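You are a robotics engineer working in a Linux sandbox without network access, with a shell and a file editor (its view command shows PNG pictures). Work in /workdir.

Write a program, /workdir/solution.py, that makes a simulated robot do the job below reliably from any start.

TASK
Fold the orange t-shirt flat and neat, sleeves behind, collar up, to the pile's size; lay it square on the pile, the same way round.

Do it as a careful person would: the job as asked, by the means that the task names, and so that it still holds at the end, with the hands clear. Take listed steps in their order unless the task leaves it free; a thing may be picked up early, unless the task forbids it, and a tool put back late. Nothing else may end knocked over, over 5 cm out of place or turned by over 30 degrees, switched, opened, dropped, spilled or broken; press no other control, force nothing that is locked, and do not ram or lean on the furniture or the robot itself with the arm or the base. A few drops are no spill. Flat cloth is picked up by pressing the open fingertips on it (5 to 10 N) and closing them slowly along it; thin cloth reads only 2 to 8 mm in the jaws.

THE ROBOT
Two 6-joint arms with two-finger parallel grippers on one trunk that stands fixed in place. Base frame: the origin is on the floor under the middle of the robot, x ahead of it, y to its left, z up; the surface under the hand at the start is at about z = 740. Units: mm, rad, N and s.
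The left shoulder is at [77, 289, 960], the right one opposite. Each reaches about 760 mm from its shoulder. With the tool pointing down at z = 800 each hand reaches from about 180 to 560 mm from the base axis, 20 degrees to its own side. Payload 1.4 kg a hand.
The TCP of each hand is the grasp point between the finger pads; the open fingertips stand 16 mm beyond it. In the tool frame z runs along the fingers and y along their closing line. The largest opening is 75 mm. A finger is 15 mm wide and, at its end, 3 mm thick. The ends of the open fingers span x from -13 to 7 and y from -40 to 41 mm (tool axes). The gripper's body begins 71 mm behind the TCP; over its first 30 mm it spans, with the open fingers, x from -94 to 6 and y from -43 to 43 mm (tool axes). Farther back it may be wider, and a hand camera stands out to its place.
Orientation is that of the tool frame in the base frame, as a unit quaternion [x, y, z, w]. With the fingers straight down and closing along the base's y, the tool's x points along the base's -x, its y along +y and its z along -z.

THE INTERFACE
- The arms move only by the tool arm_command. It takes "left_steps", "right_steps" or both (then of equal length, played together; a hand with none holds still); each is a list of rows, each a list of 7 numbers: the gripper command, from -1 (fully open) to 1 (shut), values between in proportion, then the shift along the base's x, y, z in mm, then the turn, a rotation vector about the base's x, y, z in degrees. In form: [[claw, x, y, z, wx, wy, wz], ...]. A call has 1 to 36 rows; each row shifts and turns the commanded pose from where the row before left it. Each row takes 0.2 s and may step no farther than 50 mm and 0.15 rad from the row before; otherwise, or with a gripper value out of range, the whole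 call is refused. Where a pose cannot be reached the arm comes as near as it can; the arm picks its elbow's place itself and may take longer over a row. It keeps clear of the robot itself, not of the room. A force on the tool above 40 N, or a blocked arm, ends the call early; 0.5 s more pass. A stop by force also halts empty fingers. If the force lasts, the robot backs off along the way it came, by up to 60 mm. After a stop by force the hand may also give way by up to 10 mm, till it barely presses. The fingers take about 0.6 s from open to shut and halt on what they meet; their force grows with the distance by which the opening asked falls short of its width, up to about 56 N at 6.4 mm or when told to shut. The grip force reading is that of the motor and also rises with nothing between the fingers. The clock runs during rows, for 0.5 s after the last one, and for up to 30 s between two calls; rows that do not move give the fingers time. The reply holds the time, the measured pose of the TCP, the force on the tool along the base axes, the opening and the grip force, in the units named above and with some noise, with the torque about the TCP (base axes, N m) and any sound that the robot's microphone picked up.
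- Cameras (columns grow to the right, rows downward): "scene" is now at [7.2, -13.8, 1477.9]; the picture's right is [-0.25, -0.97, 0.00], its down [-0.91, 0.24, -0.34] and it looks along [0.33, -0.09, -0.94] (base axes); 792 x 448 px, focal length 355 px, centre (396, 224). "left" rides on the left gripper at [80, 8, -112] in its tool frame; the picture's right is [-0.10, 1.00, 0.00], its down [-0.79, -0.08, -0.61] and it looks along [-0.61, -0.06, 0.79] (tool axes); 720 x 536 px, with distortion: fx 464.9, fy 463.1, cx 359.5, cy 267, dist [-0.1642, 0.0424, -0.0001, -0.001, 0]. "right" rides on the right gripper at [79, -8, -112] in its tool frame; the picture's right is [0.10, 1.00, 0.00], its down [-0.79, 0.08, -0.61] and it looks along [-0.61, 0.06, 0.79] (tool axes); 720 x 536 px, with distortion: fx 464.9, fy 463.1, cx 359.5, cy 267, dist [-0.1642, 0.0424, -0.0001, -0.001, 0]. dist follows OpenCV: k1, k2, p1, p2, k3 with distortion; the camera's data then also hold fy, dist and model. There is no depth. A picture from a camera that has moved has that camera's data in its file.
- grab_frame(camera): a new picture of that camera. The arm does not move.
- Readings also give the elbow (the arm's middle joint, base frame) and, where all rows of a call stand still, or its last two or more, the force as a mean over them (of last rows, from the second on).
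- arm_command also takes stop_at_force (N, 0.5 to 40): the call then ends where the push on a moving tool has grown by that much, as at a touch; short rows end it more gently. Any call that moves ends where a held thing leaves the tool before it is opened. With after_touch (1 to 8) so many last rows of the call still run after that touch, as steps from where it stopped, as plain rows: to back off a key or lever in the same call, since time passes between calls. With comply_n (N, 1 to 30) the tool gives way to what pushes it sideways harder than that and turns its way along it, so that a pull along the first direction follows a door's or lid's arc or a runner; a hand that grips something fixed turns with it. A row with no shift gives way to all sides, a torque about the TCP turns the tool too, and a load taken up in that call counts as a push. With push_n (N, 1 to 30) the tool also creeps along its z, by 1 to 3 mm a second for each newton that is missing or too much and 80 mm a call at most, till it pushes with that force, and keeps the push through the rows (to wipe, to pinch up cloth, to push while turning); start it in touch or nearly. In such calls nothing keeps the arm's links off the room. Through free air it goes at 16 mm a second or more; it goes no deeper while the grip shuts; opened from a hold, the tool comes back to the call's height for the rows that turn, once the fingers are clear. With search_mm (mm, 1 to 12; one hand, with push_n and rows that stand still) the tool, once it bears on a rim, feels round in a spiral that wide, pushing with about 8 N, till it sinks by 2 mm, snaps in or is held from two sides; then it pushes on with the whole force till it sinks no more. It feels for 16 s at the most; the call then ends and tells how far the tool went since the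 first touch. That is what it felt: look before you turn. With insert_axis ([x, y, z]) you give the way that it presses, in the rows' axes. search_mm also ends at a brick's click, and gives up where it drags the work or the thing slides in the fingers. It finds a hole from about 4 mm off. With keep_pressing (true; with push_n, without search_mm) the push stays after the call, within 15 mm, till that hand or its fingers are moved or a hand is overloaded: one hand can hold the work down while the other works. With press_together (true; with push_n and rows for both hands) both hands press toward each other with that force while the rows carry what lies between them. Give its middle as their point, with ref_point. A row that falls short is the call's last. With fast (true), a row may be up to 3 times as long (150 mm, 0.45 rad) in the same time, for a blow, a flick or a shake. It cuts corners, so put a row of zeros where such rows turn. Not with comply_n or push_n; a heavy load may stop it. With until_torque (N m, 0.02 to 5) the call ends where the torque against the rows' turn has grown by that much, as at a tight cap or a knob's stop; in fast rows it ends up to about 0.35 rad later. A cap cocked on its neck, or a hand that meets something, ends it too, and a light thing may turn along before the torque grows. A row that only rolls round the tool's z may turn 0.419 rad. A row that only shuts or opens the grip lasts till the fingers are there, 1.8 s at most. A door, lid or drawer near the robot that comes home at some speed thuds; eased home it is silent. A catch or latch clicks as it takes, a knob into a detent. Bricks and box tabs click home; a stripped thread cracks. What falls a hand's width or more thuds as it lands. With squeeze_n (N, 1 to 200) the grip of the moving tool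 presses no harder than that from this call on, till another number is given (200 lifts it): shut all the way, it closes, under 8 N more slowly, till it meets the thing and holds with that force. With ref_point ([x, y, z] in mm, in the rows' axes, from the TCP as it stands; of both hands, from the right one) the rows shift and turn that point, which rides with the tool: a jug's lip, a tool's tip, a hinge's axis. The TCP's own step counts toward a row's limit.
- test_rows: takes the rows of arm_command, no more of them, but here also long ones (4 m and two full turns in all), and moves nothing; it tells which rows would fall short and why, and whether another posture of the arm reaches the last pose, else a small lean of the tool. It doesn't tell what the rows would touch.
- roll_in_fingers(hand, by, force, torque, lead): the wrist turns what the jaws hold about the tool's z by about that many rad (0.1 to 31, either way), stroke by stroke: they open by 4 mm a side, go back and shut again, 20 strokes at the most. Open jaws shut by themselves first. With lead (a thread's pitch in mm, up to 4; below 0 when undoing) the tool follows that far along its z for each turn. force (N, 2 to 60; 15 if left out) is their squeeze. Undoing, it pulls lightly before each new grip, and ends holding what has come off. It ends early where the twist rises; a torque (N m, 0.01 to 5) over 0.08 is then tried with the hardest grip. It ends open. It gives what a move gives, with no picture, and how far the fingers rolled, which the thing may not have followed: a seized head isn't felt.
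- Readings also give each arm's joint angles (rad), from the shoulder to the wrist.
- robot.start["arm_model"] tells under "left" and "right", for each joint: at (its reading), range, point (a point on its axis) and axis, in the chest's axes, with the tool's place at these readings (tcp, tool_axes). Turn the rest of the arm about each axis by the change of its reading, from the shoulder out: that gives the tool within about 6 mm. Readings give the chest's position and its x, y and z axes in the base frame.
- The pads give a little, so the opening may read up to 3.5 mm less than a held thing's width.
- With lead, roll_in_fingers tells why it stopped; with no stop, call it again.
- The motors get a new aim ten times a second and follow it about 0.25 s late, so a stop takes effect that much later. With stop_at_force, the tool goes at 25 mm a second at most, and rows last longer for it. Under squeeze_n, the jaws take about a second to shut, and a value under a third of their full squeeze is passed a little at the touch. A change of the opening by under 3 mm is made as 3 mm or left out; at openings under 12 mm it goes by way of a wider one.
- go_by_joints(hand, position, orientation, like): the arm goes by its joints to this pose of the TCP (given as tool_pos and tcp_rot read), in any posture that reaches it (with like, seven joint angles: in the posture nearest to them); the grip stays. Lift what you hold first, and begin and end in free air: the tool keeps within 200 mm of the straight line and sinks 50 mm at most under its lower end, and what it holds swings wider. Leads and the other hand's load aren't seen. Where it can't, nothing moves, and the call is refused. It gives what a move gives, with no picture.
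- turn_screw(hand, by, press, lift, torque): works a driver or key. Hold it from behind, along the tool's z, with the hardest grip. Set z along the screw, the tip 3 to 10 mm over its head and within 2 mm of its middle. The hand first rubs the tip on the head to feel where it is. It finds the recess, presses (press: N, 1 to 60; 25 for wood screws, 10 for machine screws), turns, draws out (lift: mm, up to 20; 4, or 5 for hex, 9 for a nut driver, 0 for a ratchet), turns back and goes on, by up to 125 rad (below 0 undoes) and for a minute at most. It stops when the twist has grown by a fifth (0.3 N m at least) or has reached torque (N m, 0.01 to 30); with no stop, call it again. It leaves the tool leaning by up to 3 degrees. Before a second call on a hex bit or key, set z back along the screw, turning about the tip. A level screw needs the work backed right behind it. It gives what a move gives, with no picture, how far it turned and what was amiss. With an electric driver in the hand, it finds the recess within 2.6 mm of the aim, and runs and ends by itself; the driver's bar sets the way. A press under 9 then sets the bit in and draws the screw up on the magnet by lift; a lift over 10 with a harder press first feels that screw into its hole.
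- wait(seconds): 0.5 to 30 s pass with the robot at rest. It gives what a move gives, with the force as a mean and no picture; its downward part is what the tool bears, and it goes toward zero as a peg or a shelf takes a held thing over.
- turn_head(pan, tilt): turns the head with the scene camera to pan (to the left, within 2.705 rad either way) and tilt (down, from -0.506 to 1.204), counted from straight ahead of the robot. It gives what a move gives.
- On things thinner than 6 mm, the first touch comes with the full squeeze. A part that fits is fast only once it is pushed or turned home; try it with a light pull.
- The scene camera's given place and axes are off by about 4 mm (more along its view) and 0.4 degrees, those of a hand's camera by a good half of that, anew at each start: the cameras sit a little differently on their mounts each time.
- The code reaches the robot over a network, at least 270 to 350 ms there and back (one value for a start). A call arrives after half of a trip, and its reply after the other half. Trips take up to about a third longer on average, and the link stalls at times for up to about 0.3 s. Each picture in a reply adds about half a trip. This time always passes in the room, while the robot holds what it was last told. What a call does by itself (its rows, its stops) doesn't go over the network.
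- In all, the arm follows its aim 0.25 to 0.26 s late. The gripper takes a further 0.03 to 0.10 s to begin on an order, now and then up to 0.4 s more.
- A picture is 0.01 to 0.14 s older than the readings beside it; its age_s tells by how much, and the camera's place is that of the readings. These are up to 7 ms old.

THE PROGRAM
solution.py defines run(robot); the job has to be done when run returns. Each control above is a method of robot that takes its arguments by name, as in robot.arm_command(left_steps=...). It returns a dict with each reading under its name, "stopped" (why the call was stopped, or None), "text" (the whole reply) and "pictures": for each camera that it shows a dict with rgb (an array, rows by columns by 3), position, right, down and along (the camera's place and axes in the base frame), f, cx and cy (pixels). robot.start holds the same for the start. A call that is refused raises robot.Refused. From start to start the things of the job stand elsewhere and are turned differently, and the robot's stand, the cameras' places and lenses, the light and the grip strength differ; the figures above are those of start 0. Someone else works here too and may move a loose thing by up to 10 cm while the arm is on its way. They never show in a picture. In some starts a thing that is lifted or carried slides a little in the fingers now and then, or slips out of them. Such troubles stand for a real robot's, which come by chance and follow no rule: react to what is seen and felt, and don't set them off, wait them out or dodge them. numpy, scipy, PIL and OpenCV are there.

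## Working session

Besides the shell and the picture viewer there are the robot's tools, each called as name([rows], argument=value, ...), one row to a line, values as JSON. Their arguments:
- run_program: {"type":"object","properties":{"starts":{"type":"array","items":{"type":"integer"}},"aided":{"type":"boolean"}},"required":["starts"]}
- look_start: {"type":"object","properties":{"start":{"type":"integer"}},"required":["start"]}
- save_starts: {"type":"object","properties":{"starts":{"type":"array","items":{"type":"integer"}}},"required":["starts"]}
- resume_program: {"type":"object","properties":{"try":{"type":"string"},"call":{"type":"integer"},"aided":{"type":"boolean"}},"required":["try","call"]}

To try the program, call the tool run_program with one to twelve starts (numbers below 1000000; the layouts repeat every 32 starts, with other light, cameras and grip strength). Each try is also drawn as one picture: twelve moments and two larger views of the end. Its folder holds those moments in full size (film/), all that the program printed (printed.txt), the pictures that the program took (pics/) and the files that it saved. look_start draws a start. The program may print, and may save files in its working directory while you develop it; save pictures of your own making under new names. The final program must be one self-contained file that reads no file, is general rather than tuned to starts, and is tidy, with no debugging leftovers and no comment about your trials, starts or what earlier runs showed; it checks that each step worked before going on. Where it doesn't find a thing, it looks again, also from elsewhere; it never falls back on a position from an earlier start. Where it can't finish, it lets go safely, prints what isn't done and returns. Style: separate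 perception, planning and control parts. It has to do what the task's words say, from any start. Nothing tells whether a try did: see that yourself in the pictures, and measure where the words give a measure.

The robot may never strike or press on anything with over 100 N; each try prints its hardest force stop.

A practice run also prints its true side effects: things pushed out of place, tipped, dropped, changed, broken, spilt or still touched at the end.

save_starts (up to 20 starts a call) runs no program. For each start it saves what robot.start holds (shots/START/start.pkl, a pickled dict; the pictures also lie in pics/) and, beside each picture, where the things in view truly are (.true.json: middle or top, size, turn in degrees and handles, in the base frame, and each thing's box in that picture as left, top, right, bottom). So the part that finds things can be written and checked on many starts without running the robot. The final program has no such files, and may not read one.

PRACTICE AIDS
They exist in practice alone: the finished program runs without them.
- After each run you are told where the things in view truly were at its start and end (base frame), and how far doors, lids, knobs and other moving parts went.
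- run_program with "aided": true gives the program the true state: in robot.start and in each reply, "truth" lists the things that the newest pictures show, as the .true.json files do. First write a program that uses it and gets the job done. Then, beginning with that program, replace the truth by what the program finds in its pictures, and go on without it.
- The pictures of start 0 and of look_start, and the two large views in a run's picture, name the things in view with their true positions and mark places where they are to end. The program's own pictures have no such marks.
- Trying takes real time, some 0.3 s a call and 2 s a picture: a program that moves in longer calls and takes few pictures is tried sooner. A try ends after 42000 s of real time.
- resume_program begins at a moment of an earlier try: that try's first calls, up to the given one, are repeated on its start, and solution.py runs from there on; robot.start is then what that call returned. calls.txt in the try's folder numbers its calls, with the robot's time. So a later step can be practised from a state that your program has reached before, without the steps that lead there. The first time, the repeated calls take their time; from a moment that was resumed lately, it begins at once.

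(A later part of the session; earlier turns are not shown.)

View /tmp/a.png

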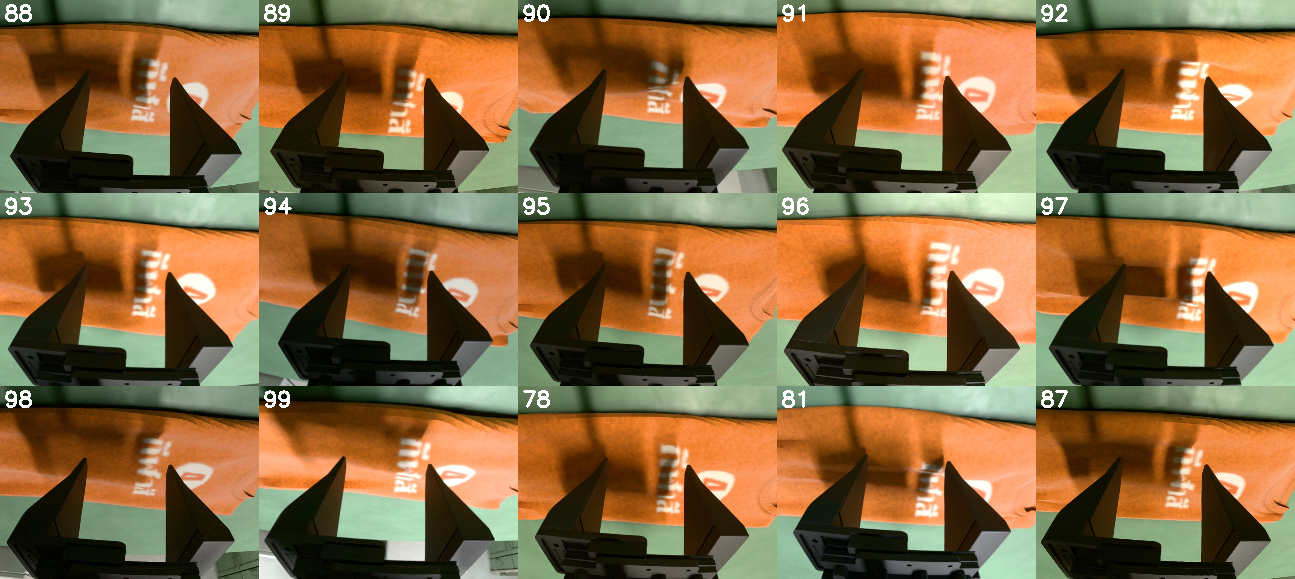

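```bash
cd /workdir/fin; ls; wc -l *.py; cat a_head.py b_see.py
```

```text
a_head.py
b_see.py
build.sh
c_plan.py
d_ctl.py
e_job.py
ends.py
fake3.py
fill.py
hang.py
log.txt
r1.py
r2.py
r3.py
r4.py
r5.py
r6.py
seq.py
stages.py
t_all.py
t_ch.py
t_fold.py
t_neg.py
t_wr2.py
tries.py
truec.py
x1.py
xdev.py
   88 a_head.py
  361 b_see.py
  212 c_plan.py
  218 d_ctl.py
  205 e_job.py
   13 ends.py
   21 fake3.py
   11 fill.py
   10 hang.py
   22 r1.py
   28 r2.py
   18 r3.py
   13 r4.py
   12 r5.py
   13 r6.py
   12 seq.py
   27 stages.py
   18 t_all.py
   13 t_ch.py
   12 t_fold.py
   12 t_neg.py
   29 t_wr2.py
    7 tries.py
   10 truec.py
   27 x1.py
   30 xdev.py
 1442 total
"""Fold a T-shirt, sides and sleeves behind and then in half, and lay it on the pile.

The shirt is slid round till its collar points to the left. Each side is pinched along its fold line, lifted till
it hangs, and laid back on itself, so that it ends underneath. The strip that this leaves is pinched at its middle,
hangs doubled from the hand, is drawn over the pile with the collar on top, and is stroked smooth there.

Units are mm, N and degrees. A Frame on a garment has u from its lower edge toward the collar, v to the left of that.
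"""
import contextlib
import math
from collections import namedtuple

import cv2
import numpy as np
from scipy.optimize import minimize
from scipy.spatial import cKDTree
from scipy.spatial.transform import Rotation

TABLE_Z = 740.0
PILE_HEIGHT = 42.0
HANDS = ("left", "right")
FULL_OPENING = 75.0
TIP = np.array([-3.0, 0.0, 16.0])      # middle of the fingertips, in tool axes
UP = np.array([0.0, 0.0, 1.0])


class Setback(Exception):
    """A step went wrong; it may be tried again after a new look."""


class Unfinished(Exception):
    """The job cannot be carried on; the message says what is not done."""


# ---------------------------------------------------------------- geometry

def turn(axis, degrees):
    axis = np.asarray(axis, float)
    return cv2.Rodrigues(axis * math.radians(degrees) / np.linalg.norm(axis))[0]


def rotvec(matrix):
    return Rotation.from_matrix(matrix).as_rotvec()


def pointing_down(yaw):
    """Fingers straight down, closing along the v of a frame that is turned by yaw."""
    return turn(UP, yaw) @ np.diag([-1.0, 1.0, -1.0])


def yaw_of(tool):
    return math.degrees(math.atan2(-tool[0, 1], tool[1, 1]))


def wrapped(degrees):
    return (degrees + 180.0) % 360.0 - 180.0


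def at_height(point, height):
    return np.array([point[0], point[1], TABLE_Z + height])


class Frame:
    """A level frame; calling it gives the base-frame point at (u, v, height over the table)."""

    def __init__(self, origin, angle):
        self.origin = at_height(origin, 0.0)
        self.angle = wrapped(angle)
        self.u, self.v, _ = turn(UP, angle).T

    def __call__(self, u, v, height=0.0):
        return self.origin + u * self.u + v * self.v + height * UP

    def moved(self, u, v, angle=0.0):
        return Frame(self(u, v), self.angle + angle)

    def local(self, points):
        return (np.asarray(points)[..., :2] - self.origin[:2]) @ np.array([self.u[:2], self.v[:2]]).T

    def placed(self, points):
        return points @ np.array([self.u[:2], self.v[:2]]) + self.origin[:2]

    def toward(self, other, part, pivot):
        """The frame on its way to the other one, its point (pivot, 0) going in a straight line."""
        middle = (1 - part) * self(pivot, 0) + part * other(pivot, 0)
        return Frame(middle, self.angle + part * wrapped(other.angle - self.angle)).moved(-pivot, 0)


# ---------------------------------------------------------------- perception

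VIEW_X, VIEW_Y, VIEW_STEP = (140.0, 900.0), (-720.0, 640.0), 2.0
CLEAR_ROWS = 180        # rows of a hand camera's picture that the fingers never cover

Shirt = namedtuple("Shirt", "frame length width outline")       # the outline is in the frame's own axes
HalfFolded = namedtuple("HalfFolded", "frame outline fold")     # fold: the folded edge as a line, v over u
Oblong = namedtuple("Oblong", "frame length width outline")
Strip = namedtuple("Strip", "frame length width outline middle chest centre")
Draped = namedtuple("Draped", "reach collar fold")      # u of the collar; v of the middle at the collar, at the fold


def square(size):
    return np.ones((size, size), np.uint8)


def opened(mask, size):
    return cv2.morphologyEx(mask.astype(np.uint8), cv2.MORPH_OPEN, square(size))


def colours(image):
    """Masks of the orange shirt, the blue shirt on the pile and the green table."""
    r, g, b = cv2.split(image)
    return ((r > 1.15 * g) & (r > 1.4 * b) & (r > 50),
            (b > 1.2 * g) & (b > 1.6 * r) & (b > 60),
            (g > 1.08 * r) & (g > 1.04 * b) & (g > 35))


def contour(mask, least_pixels):
    """Row and column of the pixels round the largest patch of the mask, or None."""
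    contours = cv2.findContours(opened(mask, 3), cv2.RETR_EXTERNAL, cv2.CHAIN_APPROX_NONE)[0]
    largest = max(contours, key=cv2.contourArea, default=None)
    if largest is None or cv2.contourArea(largest) < least_pixels:
        return None
    return largest[:, 0, ::-1]


class View:
    """A scene picture resampled on a level plane (rows along x, columns along y), split by colour."""

    def __init__(self, picture, height):
        x = np.arange(*VIEW_X, VIEW_STEP, dtype=np.float32)[:, None]
        y = np.arange(*VIEW_Y, VIEW_STEP, dtype=np.float32)[None, :]
        eye = np.asarray(picture["position"], float)

        def along(name):
            axis = picture[name]
            return (x - eye[0]) * axis[0] + (y - eye[1]) * axis[1] + (TABLE_Z + height - eye[2]) * axis[2]

        depth = along("along")
        column = (picture["cx"] + picture["f"] * along("right") / depth).astype(np.float32)
        row = (picture["cy"] + picture["f"] * along("down") / depth).astype(np.float32)
        image = cv2.remap(np.ascontiguousarray(picture["rgb"]), column, row, cv2.INTER_LINEAR)
        self.eye, self.height = eye, height
        self.image = cv2.blur(image.astype(np.float32), (2, 2))
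        self.orange, self.blue, self.table = colours(self.image)

    @staticmethod
    def points(pixels):
        return (pixels - 0.5) * VIEW_STEP + [VIEW_X[0], VIEW_Y[0]]

    def outline(self, mask):
        pixels = contour(mask, 3000)
        return None if pixels is None else self.points(pixels)

    def free_outline(self):
        """The part of the shirt's outline that borders on the table, not on something in front of it."""
        pixels = contour(self.orange, 1500)
        if pixels is None:
            return None
        other = cv2.dilate(opened(~self.orange & ~self.table, 5), square(9))
        free = pixels[other[pixels[:, 0], pixels[:, 1]] == 0]
        return self.points(free) if len(free) > 40 else None

    def patch(self, frame, u, v, raised=0.0):
        """The picture on a grid of the frame, raised over the view's plane: rows at the given u, columns at v."""
        points = frame.placed(np.stack(np.meshgrid(u, v, indexing="ij"), axis=-1))
        points += (points - self.eye[:2]) * raised / (self.eye[2] - TABLE_Z - self.height - raised)
        pixels = ((points - [VIEW_X[0], VIEW_Y[0]]) / VIEW_STEP + 0.5).astype(np.float32)
        return cv2.remap(self.image, pixels[..., 1], pixels[..., 0], cv2.INTER_LINEAR)

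    def near_edge(self):
        """The x at which the table top comes into sight in front of the robot."""
        ahead = slice(int((-150 - VIEW_Y[0]) / VIEW_STEP), int((300 - VIEW_Y[0]) / VIEW_STEP))
        covered = (self.table | self.orange)[:, ahead].mean(axis=1) > 0.9
        return VIEW_X[0] + VIEW_STEP * np.argmax(covered)

    def pure(self, mask):
        """The pixels of the mask that have its usual hue and are not dark, unlike an arm in the cloth's glow."""
        if not mask.any():
            return mask
        light = self.image.sum(axis=2) + 1
        hue = self.image / light[..., None]
        usual = np.abs(hue - np.median(hue[mask], axis=0)).sum(axis=2) < 0.09
        return mask & usual & (light > 0.6 * np.median(light[mask]))

    def shift_since(self, earlier, colour):
        """The area that the thing of that colour has bared or newly covered since the earlier view."""
        covered = self.pure(getattr(self, colour)) & earlier.pure(earlier.table)
        bared = earlier.pure(getattr(earlier, colour)) & self.pure(self.table)
        return opened(covered | bared, 5).sum() * VIEW_STEP ** 2


def fit_line(points):
    """Slope and offset of the second coordinate over the first, leaving out stray points."""
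    kept = points
    for _ in range(3):
        line = np.polyfit(kept[:, 0], kept[:, 1], 1)
        miss = np.abs(np.polyval(line, points[:, 0]) - points[:, 1])
        kept = points[miss <= max(2.0, 2.0 * np.median(miss))]
    return line


def mirror_axes(outline):
    """Frames along the likeliest mirror axes of an outline, the best first."""
    tree, middle = cKDTree(outline), (outline.max(axis=0) + outline.min(axis=0)) / 2

    def frame_at(axis):
        return Frame(middle, axis[0]).moved(0, axis[1])

    def asymmetry(axis, cap=40):
        frame = frame_at(axis)
        return np.minimum(tree.query(frame.placed(frame.local(outline[::8]) * [1, -1]))[0], cap).mean()

    guesses = [min(((angle, shift) for angle in range(first, first + 45, 5) for shift in (-30, -10, 10, 30)),
                   key=asymmetry) for first in range(-25, 155, 45)]
    for axis in sorted(guesses, key=asymmetry):
        for cap in (30, 8):
            options = {"initial_simplex": np.array(axis) + [[0, 0], [cap / 8, 0], [0, cap / 2]], "xatol": 0.1}
            axis = minimize(asymmetry, axis, (cap,), "Nelder-Mead", options=options).x
        if asymmetry(axis, 8) < 7.0:
            yield frame_at(axis)


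def through_collar(frame, outline, width, sides):
    """The frame set from the hem's middle (as the unfolded sides show it) through the middle of the collar."""
    own = frame.local(outline)
    u, v = own.T
    edges = [side * v[(u > 25) & (u < 110) & (np.abs(side * v - width / 2) < 25)] for side in sides]
    shifts = [side * (np.median(edge) - width / 2) for side, edge in zip(sides, edges) if len(edge) > 15]
    hem = np.array([65.0, np.mean(shifts) if shifts else 0.0])
    points = [own[(np.abs(side * v - 60) < 25) & (u > 0.8 * u.max())] for side in (1, -1)]
    if min(map(len, points)) < 10:
        return frame
    neck = np.mean([point[point[:, 0] > point[:, 0].max() - 5].mean(axis=0) for point in points], axis=0)
    slope = (neck[1] - hem[1]) / (neck[0] - hem[0])
    return frame.moved(0, hem[1] - slope * hem[0], math.degrees(math.atan(slope)))


def find_shirt(view, known):
    """The spread-out shirt: a mirror-like outline with sleeves wider than its body, sized as a known one. Or None."""
    outline = view.free_outline()
    for frame in () if outline is None else mirror_axes(outline):
        u, v = frame.local(outline).T
        if u[np.argmax(np.abs(v))] < (u.min() + u.max()) / 2:
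            frame, u, v = frame.moved(0, 0, 180), -u, -v
        length = u.max() - u.min()
        body = np.abs(v[(u > u.min() + 0.1 * length) & (u < u.min() + 0.5 * length)])
        if len(body) < 40:
            continue
        width = 2 * np.median(body)
        if np.abs(v).max() < 0.65 * width or length < 1.1 * width:
            continue
        if known and max(abs(length / known.length - 1), abs(width / known.width - 1)) > 0.075:
            continue
        hem = u[(u < u.min() + 25) & (np.abs(v) < 0.4 * width)]
        frame = through_collar(frame.moved(np.median(hem) if len(hem) > 20 else u.min(), 0), outline, width, (1, -1))
        own = frame.local(outline)
        return Shirt(frame, own[:, 0].max(), width, own)
    return None


def follow(shape, frame, outline):
    """The frame shifted and turned till the shape (in its axes) lies on the outline, and the share that does."""
    tree = cKDTree(outline)
    shape = shape[::4]
    for reach in (80, 50, 30, 30, 20, 20, 12, 12, 8, 8, 8):
        distance, index = tree.query(frame.placed(shape))
        near = distance < reach
        if near.sum() < 10:
            return frame, 0.0
        own, seen = shape[near], outline[index[near]]
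        a, b = own - own.mean(axis=0), seen - seen.mean(axis=0)
        angle = math.degrees(math.atan2(np.sum(a[:, 0] * b[:, 1] - a[:, 1] * b[:, 0]), np.sum(a * b)))
        frame = Frame(seen.mean(axis=0), angle).moved(*-own.mean(axis=0))
    return frame, np.mean(tree.query(frame.placed(shape))[0] < 10)


def find_half_folded(view, shirt):
    """The shirt with the side at its +v folded under, known by its other side. None if it does not lie so."""
    outline = view.free_outline()
    if outline is None:
        return None
    shape = shirt.outline[shirt.outline[:, 1] < 50]
    centred = shirt.frame.moved(*shirt.frame.local(outline).mean(axis=0) - shape.mean(axis=0) - [0, 55])
    frame, share = max((follow(shape, guess, outline) for guess in (shirt.frame, centred)), key=lambda fit: fit[1])
    if share < 0.55:
        return None
    frame = through_collar(frame, outline, shirt.width, (-1,))
    own = frame.local(outline)
    edge = own[(own[:, 0] > 30) & (own[:, 0] < 0.9 * shirt.length) & (own[:, 1] > 35)]
    if len(edge) < 40 or np.percentile(edge[:, 1], 80) > 0.42 * shirt.width:
        return None
    return HalfFolded(frame, outline, fit_line(edge))


def find_oblong(outline, angle):
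    """A folded garment that lies lengthwise roughly along angle; the frame is in the middle of its lower edge."""
    if outline is None:
        return None
    middle, _, tilt = cv2.minAreaRect(outline.astype(np.float32))
    frame = Frame(middle, (tilt - angle + 45) % 90 - 45 + angle)
    own = frame.local(outline)
    half = own.max(axis=0)
    sides = [own[(np.abs(own[:, 0] + 0.08 * half[0]) < 0.72 * half[0]) & (side * own[:, 1] > 0)] for side in (1, -1)]
    if min(map(len, sides)) < 20:
        return None
    left, right = (fit_line(side) for side in sides)
    frame = frame.moved(0, (left[1] + right[1]) / 2, math.degrees(math.atan((left[0] + right[0]) / 2)))
    u, v = frame.local(outline).T
    width = left[1] - right[1]
    lower = u[(u < 0) & (np.abs(v) < 0.4 * width)]
    if len(lower) < 10:
        return None
    start = np.percentile(lower, 35)
    return Oblong(frame.moved(start, 0), u.max() - start, width, outline)


def collar_contrast(view, oblong):
    """How strongly a collar's band shows against the plain cloth in the upper end of a folded garment."""
    image = view.patch(oblong.frame, np.arange(0.62, 0.9, 0.01) * oblong.length, np.arange(-20.0, 21.0, 2.0))
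    shade = np.log(image.sum(axis=2).mean(axis=1) + 1)
    return np.max(np.minimum(shade[:-10], shade[10:]) - shade[5:-5])


def find_pile(view):
    """The top shirt of the pile, its frame pointing to its collar. None if it is not seen whole."""
    outline = view.outline(view.blue)
    oblongs = [oblong for oblong in (find_oblong(outline, angle) for angle in (0, 90, 180, 270))
               if oblong is not None and 1.12 < oblong.length / oblong.width < 1.45]
    return max(oblongs, key=lambda oblong: collar_contrast(view, oblong), default=None)


def sides_at(oblong, part):
    """The v of the left and the right side of a folded garment at that part of its length, or None."""
    own = oblong.frame.local(oblong.outline) - [part * oblong.length, 0]
    own = own[np.abs(own[:, 0]) < min(50, 0.55 * (1 - part) * oblong.length)]
    middle = (own[:, 1].max() + own[:, 1].min()) / 2
    sides = [own[side * (own[:, 1] - middle) > 40] for side in (1, -1)]
    return np.array([fit_line(side)[1] for side in sides]) if min(map(len, sides)) > 15 else None


def print_middle(view, oblong):
    """The v of the middle of the print on the chest, which marks the shirt's centre line."""
    v = np.arange(6 - oblong.width / 2, oblong.width / 2 - 6, 2.0)
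    image = view.patch(oblong.frame, np.arange(0.48, 0.76, 0.004) * oblong.length, v, raised=9.0)
    white = np.nonzero((image[..., 2] > 0.7 * image[..., 0]) & ~colours(image)[2])[1]
    return float(np.mean(np.percentile(v[white], [3, 97]))) if len(white) > 100 else 0.0


def find_strip(view, shirt):
    """The shirt with both sides folded under, with the v of its sides half way and at the chest. Else None."""
    oblong = find_oblong(view.outline(view.orange), shirt.frame.angle)
    if oblong is None or abs(oblong.length / shirt.length - 1) > 0.12 or oblong.width > 0.6 * shirt.width:
        return None
    middle, chest = sides_at(oblong, 0.48), sides_at(oblong, 0.84)
    return None if middle is None or chest is None else Strip(*oblong, middle, chest, print_middle(view, oblong))


def last_edge(cloth, clear):
    """For each row, the index of its last cloth pixel; NaN where something in front hides what lies beyond it."""
    last = cloth.shape[1] - 1 - np.argmax(cloth[:, ::-1], axis=1)
    beyond = np.minimum(last + 4, cloth.shape[1] - 1)
    return np.where(cloth.any(axis=1) & clear[np.arange(len(last)), beyond], last, np.nan)


def find_draped(view, centre, grip, strip):
    """Where the shirt lies on the pile while the hand, at u = grip, still holds its fold. None if it is not seen."""
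    u, v = np.arange(-150.0, 230.0, 2.0), np.arange(-170.0, 171.0, 2.0)
    image = view.patch(centre, u, v)
    orange, blue, table = colours(image)
    cloth = opened(orange, 3) > 0
    left = v[0] + 2 * last_edge(cloth, blue | table | (image.min(axis=2) > 110))
    right = v[-1] - 2 * last_edge(cloth[:, ::-1], (blue | table)[:, ::-1])
    ends = u[0] + 2 * last_edge(cloth.T, (blue | table).T)
    if np.isfinite(ends).sum() < 15:
        return None
    reach = np.nanpercentile(ends, 85)

    def middle(start, end, width):
        band = (u > start) & (u < end)
        both = band & (left - right > 0.75 * width)
        if both.sum() >= 6:
            return np.median(left[both] + right[both]) / 2
        return np.nanmedian(left[band]) - width / 2 if np.isfinite(left[band]).sum() >= 4 else None

    collar = middle(reach - 95, reach - 35, np.ptp(strip.chest))
    fold = middle(grip + 5, grip + 60, np.ptp(strip.middle))
    return None if collar is None or fold is None else Draped(reach, collar, fold)


def find_pleat(view, package):
    """The (u, v) of the sharpest lengthwise shadow in the plain cloth of the folded shirt; None if it is smooth."""
    u, v = np.arange(0.2 * package.length, 0.74 * package.length, 2.0), np.arange(-58.0, 59.0, 2.0)
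    image = view.patch(package.frame, u, v, raised=8.0)
    r, g, b = cv2.split(image + 1)
    plain = cv2.erode(opened(colours(image)[0] & (b / r < np.median(b / r) + 0.1), 7), square(3))
    slope = np.gradient(cv2.GaussianBlur(np.log(r + g), (0, 0), 1.0), axis=1) * plain
    shadow = cv2.GaussianBlur(np.abs(cv2.blur(slope, (1, 7))), (0, 0), 3.0)
    row, column = np.unravel_index(shadow.argmax(), shadow.shape)
    return (u[row], v[column]) if shadow.max() > 0.025 else None


def edge_misses(package, pile):
    """How far the lower, right, upper and left edge of the folded shirt lie beyond those of the pile."""
    own, under = (pile.frame.local(oblong.outline) for oblong in (package, pile))
    return np.concatenate([under.min(axis=0) - own.min(axis=0), own.max(axis=0) - under.max(axis=0)])


def close_outline(picture, height):
    """The cloth's edge that a hand camera sees ahead of its fingers, as points on a level plane."""
    r, g, b = cv2.split(cv2.blur(picture["rgb"][:CLEAR_ROWS].astype(np.float32), (3, 3)))
    pixels = contour((r > 1.15 * g) & (r > 1.4 * b) & (r > 30), 2000)
    if pixels is None:
        return None
    printed = cv2.dilate(((r > 0.95 * g) & (b > 0.7 * r) & (r > 215)).astype(np.uint8), square(11))
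    inside = (pixels > 2).all(axis=1) & (pixels < np.array(r.shape) - 3).all(axis=1)
    pixels = pixels[inside & (printed[pixels[:, 0], pixels[:, 1]] == 0)]
    if len(pixels) < 120:
        return None
    pixels = pixels[::len(pixels) // 60, ::-1].astype(float)
    lens = np.array([[picture["f"], 0, picture["cx"]], [0, picture.get("fy", picture["f"]), picture["cy"]], [0, 0, 1]])
    flat = cv2.undistortPoints(pixels[:, None], lens, np.asarray(picture.get("dist", np.zeros(5)), float))[:, 0]
    rays = flat @ np.array([picture["right"], picture["down"]]) + picture["along"]
    eye = np.asarray(picture["position"], float)
    return (eye + rays * (TABLE_Z + height - eye[2]) / rays[:, 2:])[:, :2]


def hand_bias(picture, height, tip, outline, expected):
    """What to add to a place in the scene view for this hand to meet it, from an edge that both cameras see."""
    points = close_outline(picture, height)
    if points is None:
        return None
    weights = 1 / (1 + np.sum((points - picture["position"][:2]) ** 2, axis=1) / 50 ** 2)
    weights /= weights.sum()
    tree = cKDTree(outline)

    def misses(guess):
        return tree.query((points - tip[:2]) @ turn(UP, guess[2])[:2, :2].T + tip[:2] - guess[:2])[0]

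    def cost(guess, cap):
        doubt = np.sum((guess[:2] - expected) ** 2) / 25 ** 2 + (guess[2] / 8) ** 2
        return weights @ np.minimum(misses(guess), cap) ** 2 + doubt

    steps = range(-30, 31, 5)
    best = min((np.append(expected + [x, y], 0.0) for x in steps for y in steps), key=lambda guess: cost(guess, 10))
    simplex = best + np.vstack([np.zeros(3), 3 * np.eye(3)])
    best = minimize(cost, best, (5,), "Nelder-Mead", options={"initial_simplex": simplex, "xatol": 0.2}).x
    return best[:2] if weights @ (misses(best) < 4) > 0.7 else None
```

```bash
cd /workdir/fin; cat c_plan.py d_ctl.py
```

```text
# ---------------------------------------------------------------- planning

SIDE_GRIPS = {"left": 0.905, "right": 0.06}     # along the shirt, as parts of its length
SIDE_TILTS = {"left": 0.0, "right": 2.0}        # against the sag of the wrist, so that both fingertips bear
SIDE_OPENING = 45.0
HALF_OPENING = 72.0
FLAP_OVERLAP = 9.0

# How far inward and how high each hand goes to fold the first side under.
FIRST_WAYS = {"left": ((4, 22), (92, 120), (205, 155), (102, 81), (14, 20), (-22, 10)),
              "right": ((4, 22), (85, 108), (190, 140), (95, 73), (14, 20), (-22, 10))}

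# A pose of the fingertips, the opening there and the length of the rows that lead to it. None means as before.
Key = namedtuple("Key", "tip tool opening step", defaults=(None, None, 45.0))


class Arm:
    """Closed-form reach test of one arm, with its dimensions taken from the arm model."""

    def __init__(self, model, chest):
        point = np.array(model["point"]) + chest
        axis = np.array(model["axis"])
        tool = np.array(model["tool_axes"]).T
        self.base = point[0, :2]
        self.shoulder = np.array([np.linalg.norm(point[1, :2] - self.base), point[1, 2]])
        self.upper = np.linalg.norm(point[3] - point[1])
        self.fore = np.linalg.norm(point[4] - point[3])
        wrist = point[6] + axis[6] * np.dot(point[5] - point[6], axis[6])
        self.link = np.linalg.norm(wrist - point[4])
        self.wrist = tool.T @ (wrist - np.array(model["tcp"]) - chest)
        bend = math.acos(np.dot(point[3] - point[1], point[4] - point[3]) / self.upper / self.fore)
        self.elbow_offset = model["at"][3] - bend
        self.pitch_limit = model["range"][4][1] - 0.08

    def heading(self, point):
        return math.degrees(math.atan2(point[1] - self.base[1], point[0] - self.base[0]))

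    def reaches(self, tip, tool):
        wrist = tip + tool @ (self.wrist - TIP)
        out = wrist[:2] - self.base
        radius = np.linalg.norm(out)
        pitch = math.atan2(tool[:2, 2] @ out / radius, tool[2, 2]) % (2 * math.pi)
        r = radius - self.link * math.sin(pitch) - self.shoulder[0]
        z = wrist[2] - self.link * math.cos(pitch) - self.shoulder[1]
        cos_bend = (r * r + z * z - self.upper ** 2 - self.fore ** 2) / (2 * self.upper * self.fore)
        if not -0.96 < cos_bend < 0.88:
            return False
        bend = math.acos(cos_bend)
        shoulder = math.atan2(r, z) - math.atan2(self.fore * math.sin(bend), self.upper + self.fore * cos_bend)
        return abs(pitch - shoulder - bend - self.elbow_offset) < self.pitch_limit

    def leaned(self, tip, tool, axis=None):
        """The tool orientation nearest to the given one, leaning outward, that reaches the tip; or None."""
        side = np.array([tip[1] - self.base[1], self.base[0] - tip[0], 0.0])
        axis = side if axis is None or axis @ side == 0 else axis * np.sign(axis @ side)
        candidates = (turn(axis, lean) @ tool for lean in range(70))
        return next((candidate for candidate in candidates if self.reaches(tip, candidate)), None)

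    def level_tool(self, tip, yaw):
        """Fingers down, leaning no more than the reach needs, if possible with both fingertips at one height."""
        tool = pointing_down(yaw)
        leaned = self.leaned(tip + 15 * UP, tool, tool[:, 1])
        if leaned is None or leaned[2, 2] > -math.cos(math.radians(35)):
            leaned = self.leaned(tip + 15 * UP, tool)
        return tool if leaned is None else leaned

    def sink(self, tip, force):
        """How far the aim must lie under a surface for this soft arm to press on it with that force."""
        radius = np.linalg.norm(tip[:2] - self.base)
        return float(np.clip(force / 0.7 * (radius / 290.0) ** 1.4, 7.0, 32.0))


def work_place(table_edge, pile):
    """Where the shirt's hem is to lie for folding: collar to the left, on the table, clear of the pile."""
    left_most = max(pile.frame(u, pile.width / 2)[1] for u in (0, pile.length))
    return Frame((max(402.0, table_edge + 160), max(-185.0, left_most + 62)), 94)


def lies_at(shirt, goal):
    return abs(wrapped(shirt.frame.angle - 90)) < 13 and np.linalg.norm(shirt.frame.origin - goal.origin) < 85


def plan_turn(arms, shirt, goal):
    """Keys that press on two points of the shirt and slide it, flat and taut, to the frame goal."""
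    start = shirt.frame
    points, yaws = {}, {}
    for hand, v, x, span, twist in (("left", 0.435, 605, (0.6, 0.7), 45), ("right", -0.315, 262, (0.125, 0.29), 100)):
        u = (x - start(0, v * shirt.width)[0]) / max(start.u[0], 0.5)
        points[hand] = np.array([np.clip(u, span[0] * shirt.length, span[1] * shirt.length), v * shirt.width])
        yaws[hand] = arms[hand].heading(start(*points[hand])) - twist
    middle = np.mean(list(points.values()), axis=0)
    keys = {hand: [] for hand in HANDS}
    for part in np.linspace(0, 1, 7):
        frame = start.toward(goal, part, shirt.length / 2)
        for hand, point in points.items():
            tip = frame(*(point + 6 * part * (point - middle) / np.linalg.norm(point - middle)))
            tool = pointing_down(yaws[hand] + wrapped(frame.angle - start.angle))
            keys[hand].append(Key(tip - arms[hand].sink(tip, 6.0) * UP, tool, 0.0, 32.0 if part else 11.0))
    return keys


def strip_widths(shirt, pile):
    """Width between the side folds at each hand.

    It is the pile's at the shoulders. Half way down, the two flaps just overlap, so that one pinch takes them both.
    """
    chest, middle = np.ptp(pile.frame.local(pile.outline)[:, 1]) + 2, shirt.width / 2 - FLAP_OVERLAP
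    slope = (chest - middle) / (0.85 - 0.48)
    return {hand: middle + slope * (SIDE_GRIPS[hand] - 0.48) for hand in HANDS}


def plan_first_side(shirt, pile):
    """The fold line's distance from the centre line at each hand, and the hands' ways.

    At the shoulder the line lies a little farther out, to keep the sleeve clear of the second fold.
    """
    widths = strip_widths(shirt, pile)
    return {"left": widths["left"] / 2 + 2, "right": widths["right"] / 2 - 2}, FIRST_WAYS


def plan_second_side(shirt, pile, first_fold):
    """The same for the second side. It makes up for the first, and goes no farther than the cloth between allows."""
    lines, ways = {}, {}
    for (hand, width), back in zip(strip_widths(shirt, pile).items(), (0, 12)):
        folded = np.polyval(first_fold, SIDE_GRIPS[hand] * shirt.length)
        lines[hand] = float(np.clip(width - folded, width / 2 - 8, width / 2 + 8))
        span = lines[hand] + folded - SIDE_OPENING / 2
        ways[hand] = ((2, 22), (0.65 * span, 0.78 * span), (span + back + 14, span + 16), (span + back - 2, span + 2),
                      (back + 12, 20), (back - 6, 10))
    return lines, ways


def side_spot(arm, hand, frame, u, v):
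    """The pose in which a hand pinches the shirt's side at (u, v)."""
    tip = frame(u, v)
    tool = arm.level_tool(tip, frame.angle - (180 if hand == "left" else 0))
    return Key(tip, tool @ turn([1, 0, 0], SIDE_TILTS[hand]), SIDE_OPENING)


def plan_side_fold(grips, tools, inward, ways):
    """Keys that lift the pinched line over the shirt till the flap hangs free, and lay it back on the flap.

    The hands keep the line between them taut.
    """
    apart = math.dist(grips["left"][:2], grips["right"][:2]) + 9
    along = np.cross(inward, UP)
    along *= np.sign(along @ (grips["left"] - grips["right"]))
    keys = {hand: [] for hand in HANDS}
    for i, points in enumerate(zip(*(ways[hand] for hand in HANDS))):
        left, right = (at_height(grips[hand], height) + over * inward for hand, (over, height) in zip(HANDS, points))
        gap = (left - right) @ along
        more = math.sqrt(apart ** 2 - math.dist(left, right) ** 2 + gap ** 2) - gap
        for hand, tip in zip(HANDS, (left + more / 2 * along, right - more / 2 * along)):
            keys[hand].append(Key(tip, None if i else tools[hand], None, 40.0 if i < 3 else 30.0))
    return keys


def half_line(strip):
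    """The (u, v) at which to pinch the strip: where its flaps overlap, with the collar's half a little longer."""
    middle = strip.middle.mean()
    return strip.length / 2 - 7, middle + float(np.clip(0.6 * (middle - strip.centre), -7, 7))


class Laying:
    """Keys that draw the doubled shirt, hanging from the hand, over the pile from its far end.

    far and near are how much to the left of the pile's middle the hand passes over its two ends.
    """

    def __init__(self, arm, centre, tool, hanging):
        self.centre, self.hanging = centre, hanging
        self.grip = 27 - hanging / 2        # the u at which the draw ends, short of the pile's near edge
        yaw = max(centre.angle - 90, arm.heading(centre(self.grip - 25, 0)) - 112)
        self.tool = turn(UP, yaw - yaw_of(tool)) @ tool

    def key(self, u, v, height, step):
        """Close to the trunk the hand leans away from it."""
        tip = self.centre(u, v, PILE_HEIGHT + height)
        return Key(tip, turn(self.centre.v, np.interp(tip[0], [193, 215], [22, 0])) @ self.tool, None, step)

    def above(self, far):
        return self.key(1.07 * self.hanging, far, self.hanging + 55, 35.0)

    def aside(self):
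        """Out of the camera's view of the pile, the shirt hanging clear of it."""
        return Key(at_height((230, -490), PILE_HEIGHT + self.hanging + 55), self.tool, None, 35.0)

    def draw(self, far, near):
        return [self.key(1.02 * self.hanging, far, self.hanging - 5, 25.0),
                self.key(0.26 * self.hanging, (far + near) / 2, 0.51 * self.hanging, 28.0),
                self.key(self.grip, near, 35, 25.0)]

    def lift(self, near):
        return [self.key(0.26 * self.hanging, near, 0.61 * self.hanging, 35.0),
                self.key(0.66 * self.hanging, near, self.hanging + 25, 35.0)]

    def set_down(self, overhang, near):
        """Pulls the collar, which overhangs the pile's far edge, home and lowers the fold."""
        return self.key(self.grip - float(np.clip(overhang, 12, 45)), near, 20, 15.0)


def plan_smoothing(arm, frame, length, pleat=None):
    """Spots from which the fingers spread across the folded shirt: along its middle, or astride a pleat."""
    if pleat is None:
        points, opening = [(part * length, 0.0) for part in (0.72, 0.45, 0.16)], 42.0
    else:
        u, v = np.clip(pleat, [0.16 * length + 20, -20], [0.72 * length - 20, 20])
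        points, opening = [(u + 20, v), (u - 20, v)], 34.0
    tips = [frame(u, v, PILE_HEIGHT + 16) for u, v in points]
    return [Key(tip, arm.level_tool(tip, frame.angle), opening) for tip in tips]


# ---------------------------------------------------------------- control

HEAD_POSES = ((-0.1, 1.1), (-0.45, 1.0), (0.25, 1.0))
PINCH_TILTS = (0.0, 4.0, -4.0, 8.0, -8.0, 0.0)


class Eyes:
    """Turns the head and takes the pictures."""

    def __init__(self, robot):
        self.robot = robot
        self.head = None
        self.face(HEAD_POSES[0])

    def face(self, pose):
        if pose != self.head:
            self.robot.turn_head(pan=pose[0], tilt=pose[1])
            self.head = pose

    def picture(self, camera):
        return self.robot.grab_frame(camera=camera)["pictures"][camera]

    def search(self, finder, height):
        """What the finder makes of the scene, if need be with the head turned elsewhere, and the last view."""
        for pose in HEAD_POSES:
            self.face(pose)
            view = View(self.picture("scene"), height)
            found = finder(view)
            if found is not None:
                break
        return found, view

    def find(self, name, finder, height):
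        found, view = self.search(finder, height)
        if found is None:
            raise Setback(name + " is not seen")
        return found, view

    def has_moved(self, earlier, colour):
        return View(self.picture("scene"), earlier.height).shift_since(earlier, colour) > 2500


class Hands:
    """Moves the fingertips of one or both hands through key poses."""

    def __init__(self, robot):
        self.robot = robot
        self.reading = robot.start
        chest = np.array(self.reading["chest position"])
        self.arms = {hand: Arm(self.reading["arm_model"][hand], chest) for hand in HANDS}
        self.aim = {hand: Key(*self.pose(hand), min(self.width(hand), FULL_OPENING)) for hand in HANDS}
        self.unsure = set()     # hands whose aim was taken from a reading under load

    def pose(self, hand):
        tool = Rotation.from_quat(self.reading[hand + "_tcp_rot"]).as_matrix()
        return np.array(self.reading[hand + "_tool_pos"], float) + tool @ TIP, tool

    def width(self, hand):
        return float(self.reading[hand + "_width"])

    def holds(self, hand):
        return self.aim[hand].opening == 0 and self.width(hand) >= 1.3

    def adopt(self, hand):
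        self.aim[hand] = Key(*self.pose(hand), self.aim[hand].opening)

    def reachable(self, hand, key):
        tool = self.arms[hand].leaned(key.tip, key.tool)
        return key if tool is None else key._replace(tool=tool)

    def between(self, starts, goals):
        """Evenly spaced poses from starts to goals."""
        turns = {hand: rotvec(goal.tool @ starts[hand].tool.T) for hand, goal in goals.items()}
        count = max(max(math.ceil(np.linalg.norm(goal.tip - starts[hand].tip) / goal.step - 1e-6),
                        math.ceil(np.linalg.norm(turns[hand]) / 0.135), 1) for hand, goal in goals.items())
        return [{hand: self.reachable(hand, Key(
            (1 - part) * starts[hand].tip + part * goal.tip,
            cv2.Rodrigues(part * turns[hand])[0] @ starts[hand].tool,
            (1 - part) * starts[hand].opening + part * goal.opening)) for hand, goal in goals.items()}
            for part in np.arange(1, count + 1) / count]

    @staticmethod
    def rows(starts, goals):
        """One row for each hand, or as many equal ones as the limits of a row ask for."""
        steps = {hand: (goal.tip - goal.tool @ TIP - starts[hand].tip + starts[hand].tool @ TIP,
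                        rotvec(goal.tool @ starts[hand].tool.T)) for hand, goal in goals.items()}
        count = max(max(math.ceil(np.linalg.norm(shift) / 49.5), math.ceil(np.linalg.norm(spin) / 0.148), 1)
                    for shift, spin in steps.values())
        return [{hand: [float(np.clip(1 - 2 * goals[hand].opening / FULL_OPENING, -1, 1)),
                        *map(float, shift / count), *map(float, np.degrees(spin / count))]
                 for hand, (shift, spin) in steps.items()}] * count

    def move(self, keys):
        """Plays the keys (a list for each hand). False if a stop or a row that fell short cut the move off."""
        poses, last = [], self.aim
        for step in zip(*keys.values()):
            goals = {hand: self.reachable(hand, Key(
                key.tip, last[hand].tool if key.tool is None else key.tool,
                last[hand].opening if key.opening is None else key.opening, key.step))
                for hand, key in zip(keys, step)}
            poses += self.between(last, goals)
            last = goals
        while poses:
            rows, aim = [], dict(self.aim)
            while poses and len(rows) + len(more := self.rows(aim, poses[0])) <= 36:
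                rows += more
                aim.update(poses.pop(0))
            self.reading = self.robot.arm_command(**{hand + "_steps": [row[hand] for row in rows] for hand in keys})
            self.aim = aim
            if self.reading["stopped"] or "out of reach" in self.reading["text"]:
                for hand in keys:
                    self.adopt(hand)
                self.unsure.update(keys)
                return False
        return True

    def go(self, keys, holding=False):
        """Like move, but after a cut it carries on to the keys that are left. False if held cloth is lost."""
        while True:
            whole = self.move(keys)
            if holding and not all(map(self.holds, keys)):
                return False
            hand, own = next(iter(keys.items()))
            nearest = int(np.argmin([np.linalg.norm(key.tip - self.aim[hand].tip) for key in own]))
            if whole or nearest == len(own) - 1:
                return True
            keys = {hand: own[nearest + 1:] for hand, own in keys.items()}

    def carry(self, hand, keys):
        if not self.go({hand: keys}, holding=True):
            raise Setback("the shirt slipped out of the fingers")

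    def hover(self, spots, way=85.0, height=20.0):
        """Brings the fingertips from above to just over the spots (a Key for each hand)."""
        return self.move({hand: [spot._replace(tip=spot.tip + way * UP, step=50.0),
                                 spot._replace(tip=spot.tip + height * UP, step=35.0)]
                          for hand, spot in spots.items()})

    def rise(self, hands, heights):
        self.go({hand: [Key(at_height(self.aim[hand].tip, height)) for height in heights] for hand in hands})

    def stroke(self, hand, spot, shift, force, tilt):
        """Keys that press the open fingertips on the spot and shut them slowly, the hand moving by shift meanwhile.

        The aim is tipped against the way the soft arm gives. It bobs a little, since a row that stands still
        would wait for the fingers.
        """
        arm = self.arms[hand]
        sink, outward = arm.sink(spot.tip, force), Frame(arm.base, arm.heading(spot.tip))
        tool = turn(outward.v, 0.095 * sink - 0.08 * shift @ outward.u) @ spot.tool @ turn([1, 0, 0], tilt)
        low = spot.tip + (self.aim[hand].tip - self.pose(hand)[0]) * [0.6, 0.6, 0.0] - sink * UP
        openings = [spot.opening, *np.arange(spot.opening - 7, 9, -7), 0.0, 0.0, 0.0]
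        return [Key(low, tool, spot.opening, 11.0)] + [
            Key(low + shift * (1 - opening / spot.opening) - 1.2 * (-1) ** i * UP, tool, opening)
            for i, opening in enumerate(openings)]

    def pinch(self, spots, shift, force, wanted, least):
        """Pinches up the cloth till the jaws read the wanted thickness of all its plies, or in the end the least.

        A hand that misses a ply strokes the cloth smooth again and tries another tilt.
        """
        for tilt, enough in zip(PINCH_TILTS, np.linspace(wanted, least, len(PINCH_TILTS))):
            if not self.hover(spots, way=45.0):
                continue
            strokes = {hand: self.stroke(hand, spot, shift, force, tilt) for hand, spot in spots.items()}
            self.move({hand: keys[:1] for hand, keys in strokes.items()})
            self.move({hand: keys[1:] for hand, keys in strokes.items()})
            spots = {hand: spot for hand, spot in spots.items() if not enough <= self.width(hand) < 16}
            if not spots:
                return
            self.move({hand: strokes[hand][:0:-1] + [spot._replace(tip=spot.tip + 20 * UP, step=15.0)]
                       for hand, spot in spots.items()})
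        raise Setback("the cloth could not be pinched up")

    def spread(self, hand, spot, force):
        """Presses the fingertips on the spot and opens them slowly, which draws the cloth between them flat."""
        if self.hover({hand: spot}, way=55.0, height=32.0):
            low = self.stroke(hand, spot, np.zeros(3), force, 0.0)[0]
            openings = [*np.arange(spot.opening + 7, FULL_OPENING - 3, 7), *[FULL_OPENING] * 3]
            if self.move({hand: [low]}):
                self.move({hand: [Key(low.tip - 1.2 * (-1) ** i * UP, None, opening)
                                  for i, opening in enumerate(openings)]})
        over = spot.tip[2] - TABLE_Z
        self.go({hand: [Key(at_height(self.aim[hand].tip, over + 24), step=15.0),
                        Key(at_height(self.aim[hand].tip, over + 60))]})

    def release(self, hands, sweep, opening=30.0):
        """Opens the fingers and lifts them off; each hand sweeps its tuck of cloth flat on the way."""
        keys = {}
        for hand in hands:
            tip = self.aim[hand].tip.copy()
            tip[2] = max(tip[2], self.pose(hand)[0][2] - 6)
            keys[hand] = [Key(tip + part * sweep + height * UP, None, opening)
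                          for part, height in ((0.1, 1.5), (0.4, 3), (0.7, 5), (0.9, 12), (1, 25), (1, 50), (1, 98))]
        self.go(keys)

    def park(self, hands=HANDS):
        """Takes the hands out of the camera's view of the table."""
        ways = {"left": at_height((380, 340), 150), "right": at_height((320, -330), 190)}
        places = {"left": Key(at_height((280, 490), 160), pointing_down(-45), None, 50.0),
                  "right": Key(at_height((215, -490), 210), pointing_down(20), None, 50.0)}
        self.go({hand: [Key(ways[hand], pointing_down(np.clip(yaw_of(self.aim[hand].tool), -70, 70)), None, 50.0),
                        places[hand]] for hand in hands})
        for hand in self.unsure.intersection(hands):
            self.adopt(hand)
        self.unsure.difference_update(hands)

    def withdraw(self):
        """Lowers and lets go of whatever the hands hold, and takes them away."""
        for hand in filter(self.holds, HANDS):
            self.rise([hand], [min(self.aim[hand].tip[2] - TABLE_Z, PILE_HEIGHT + 20)])
            self.release([hand], np.zeros(3))
        low = [hand for hand in HANDS if self.aim[hand].tip[2] < TABLE_Z + 90]
        if low:
            self.rise(low, [110])
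        self.park()
```

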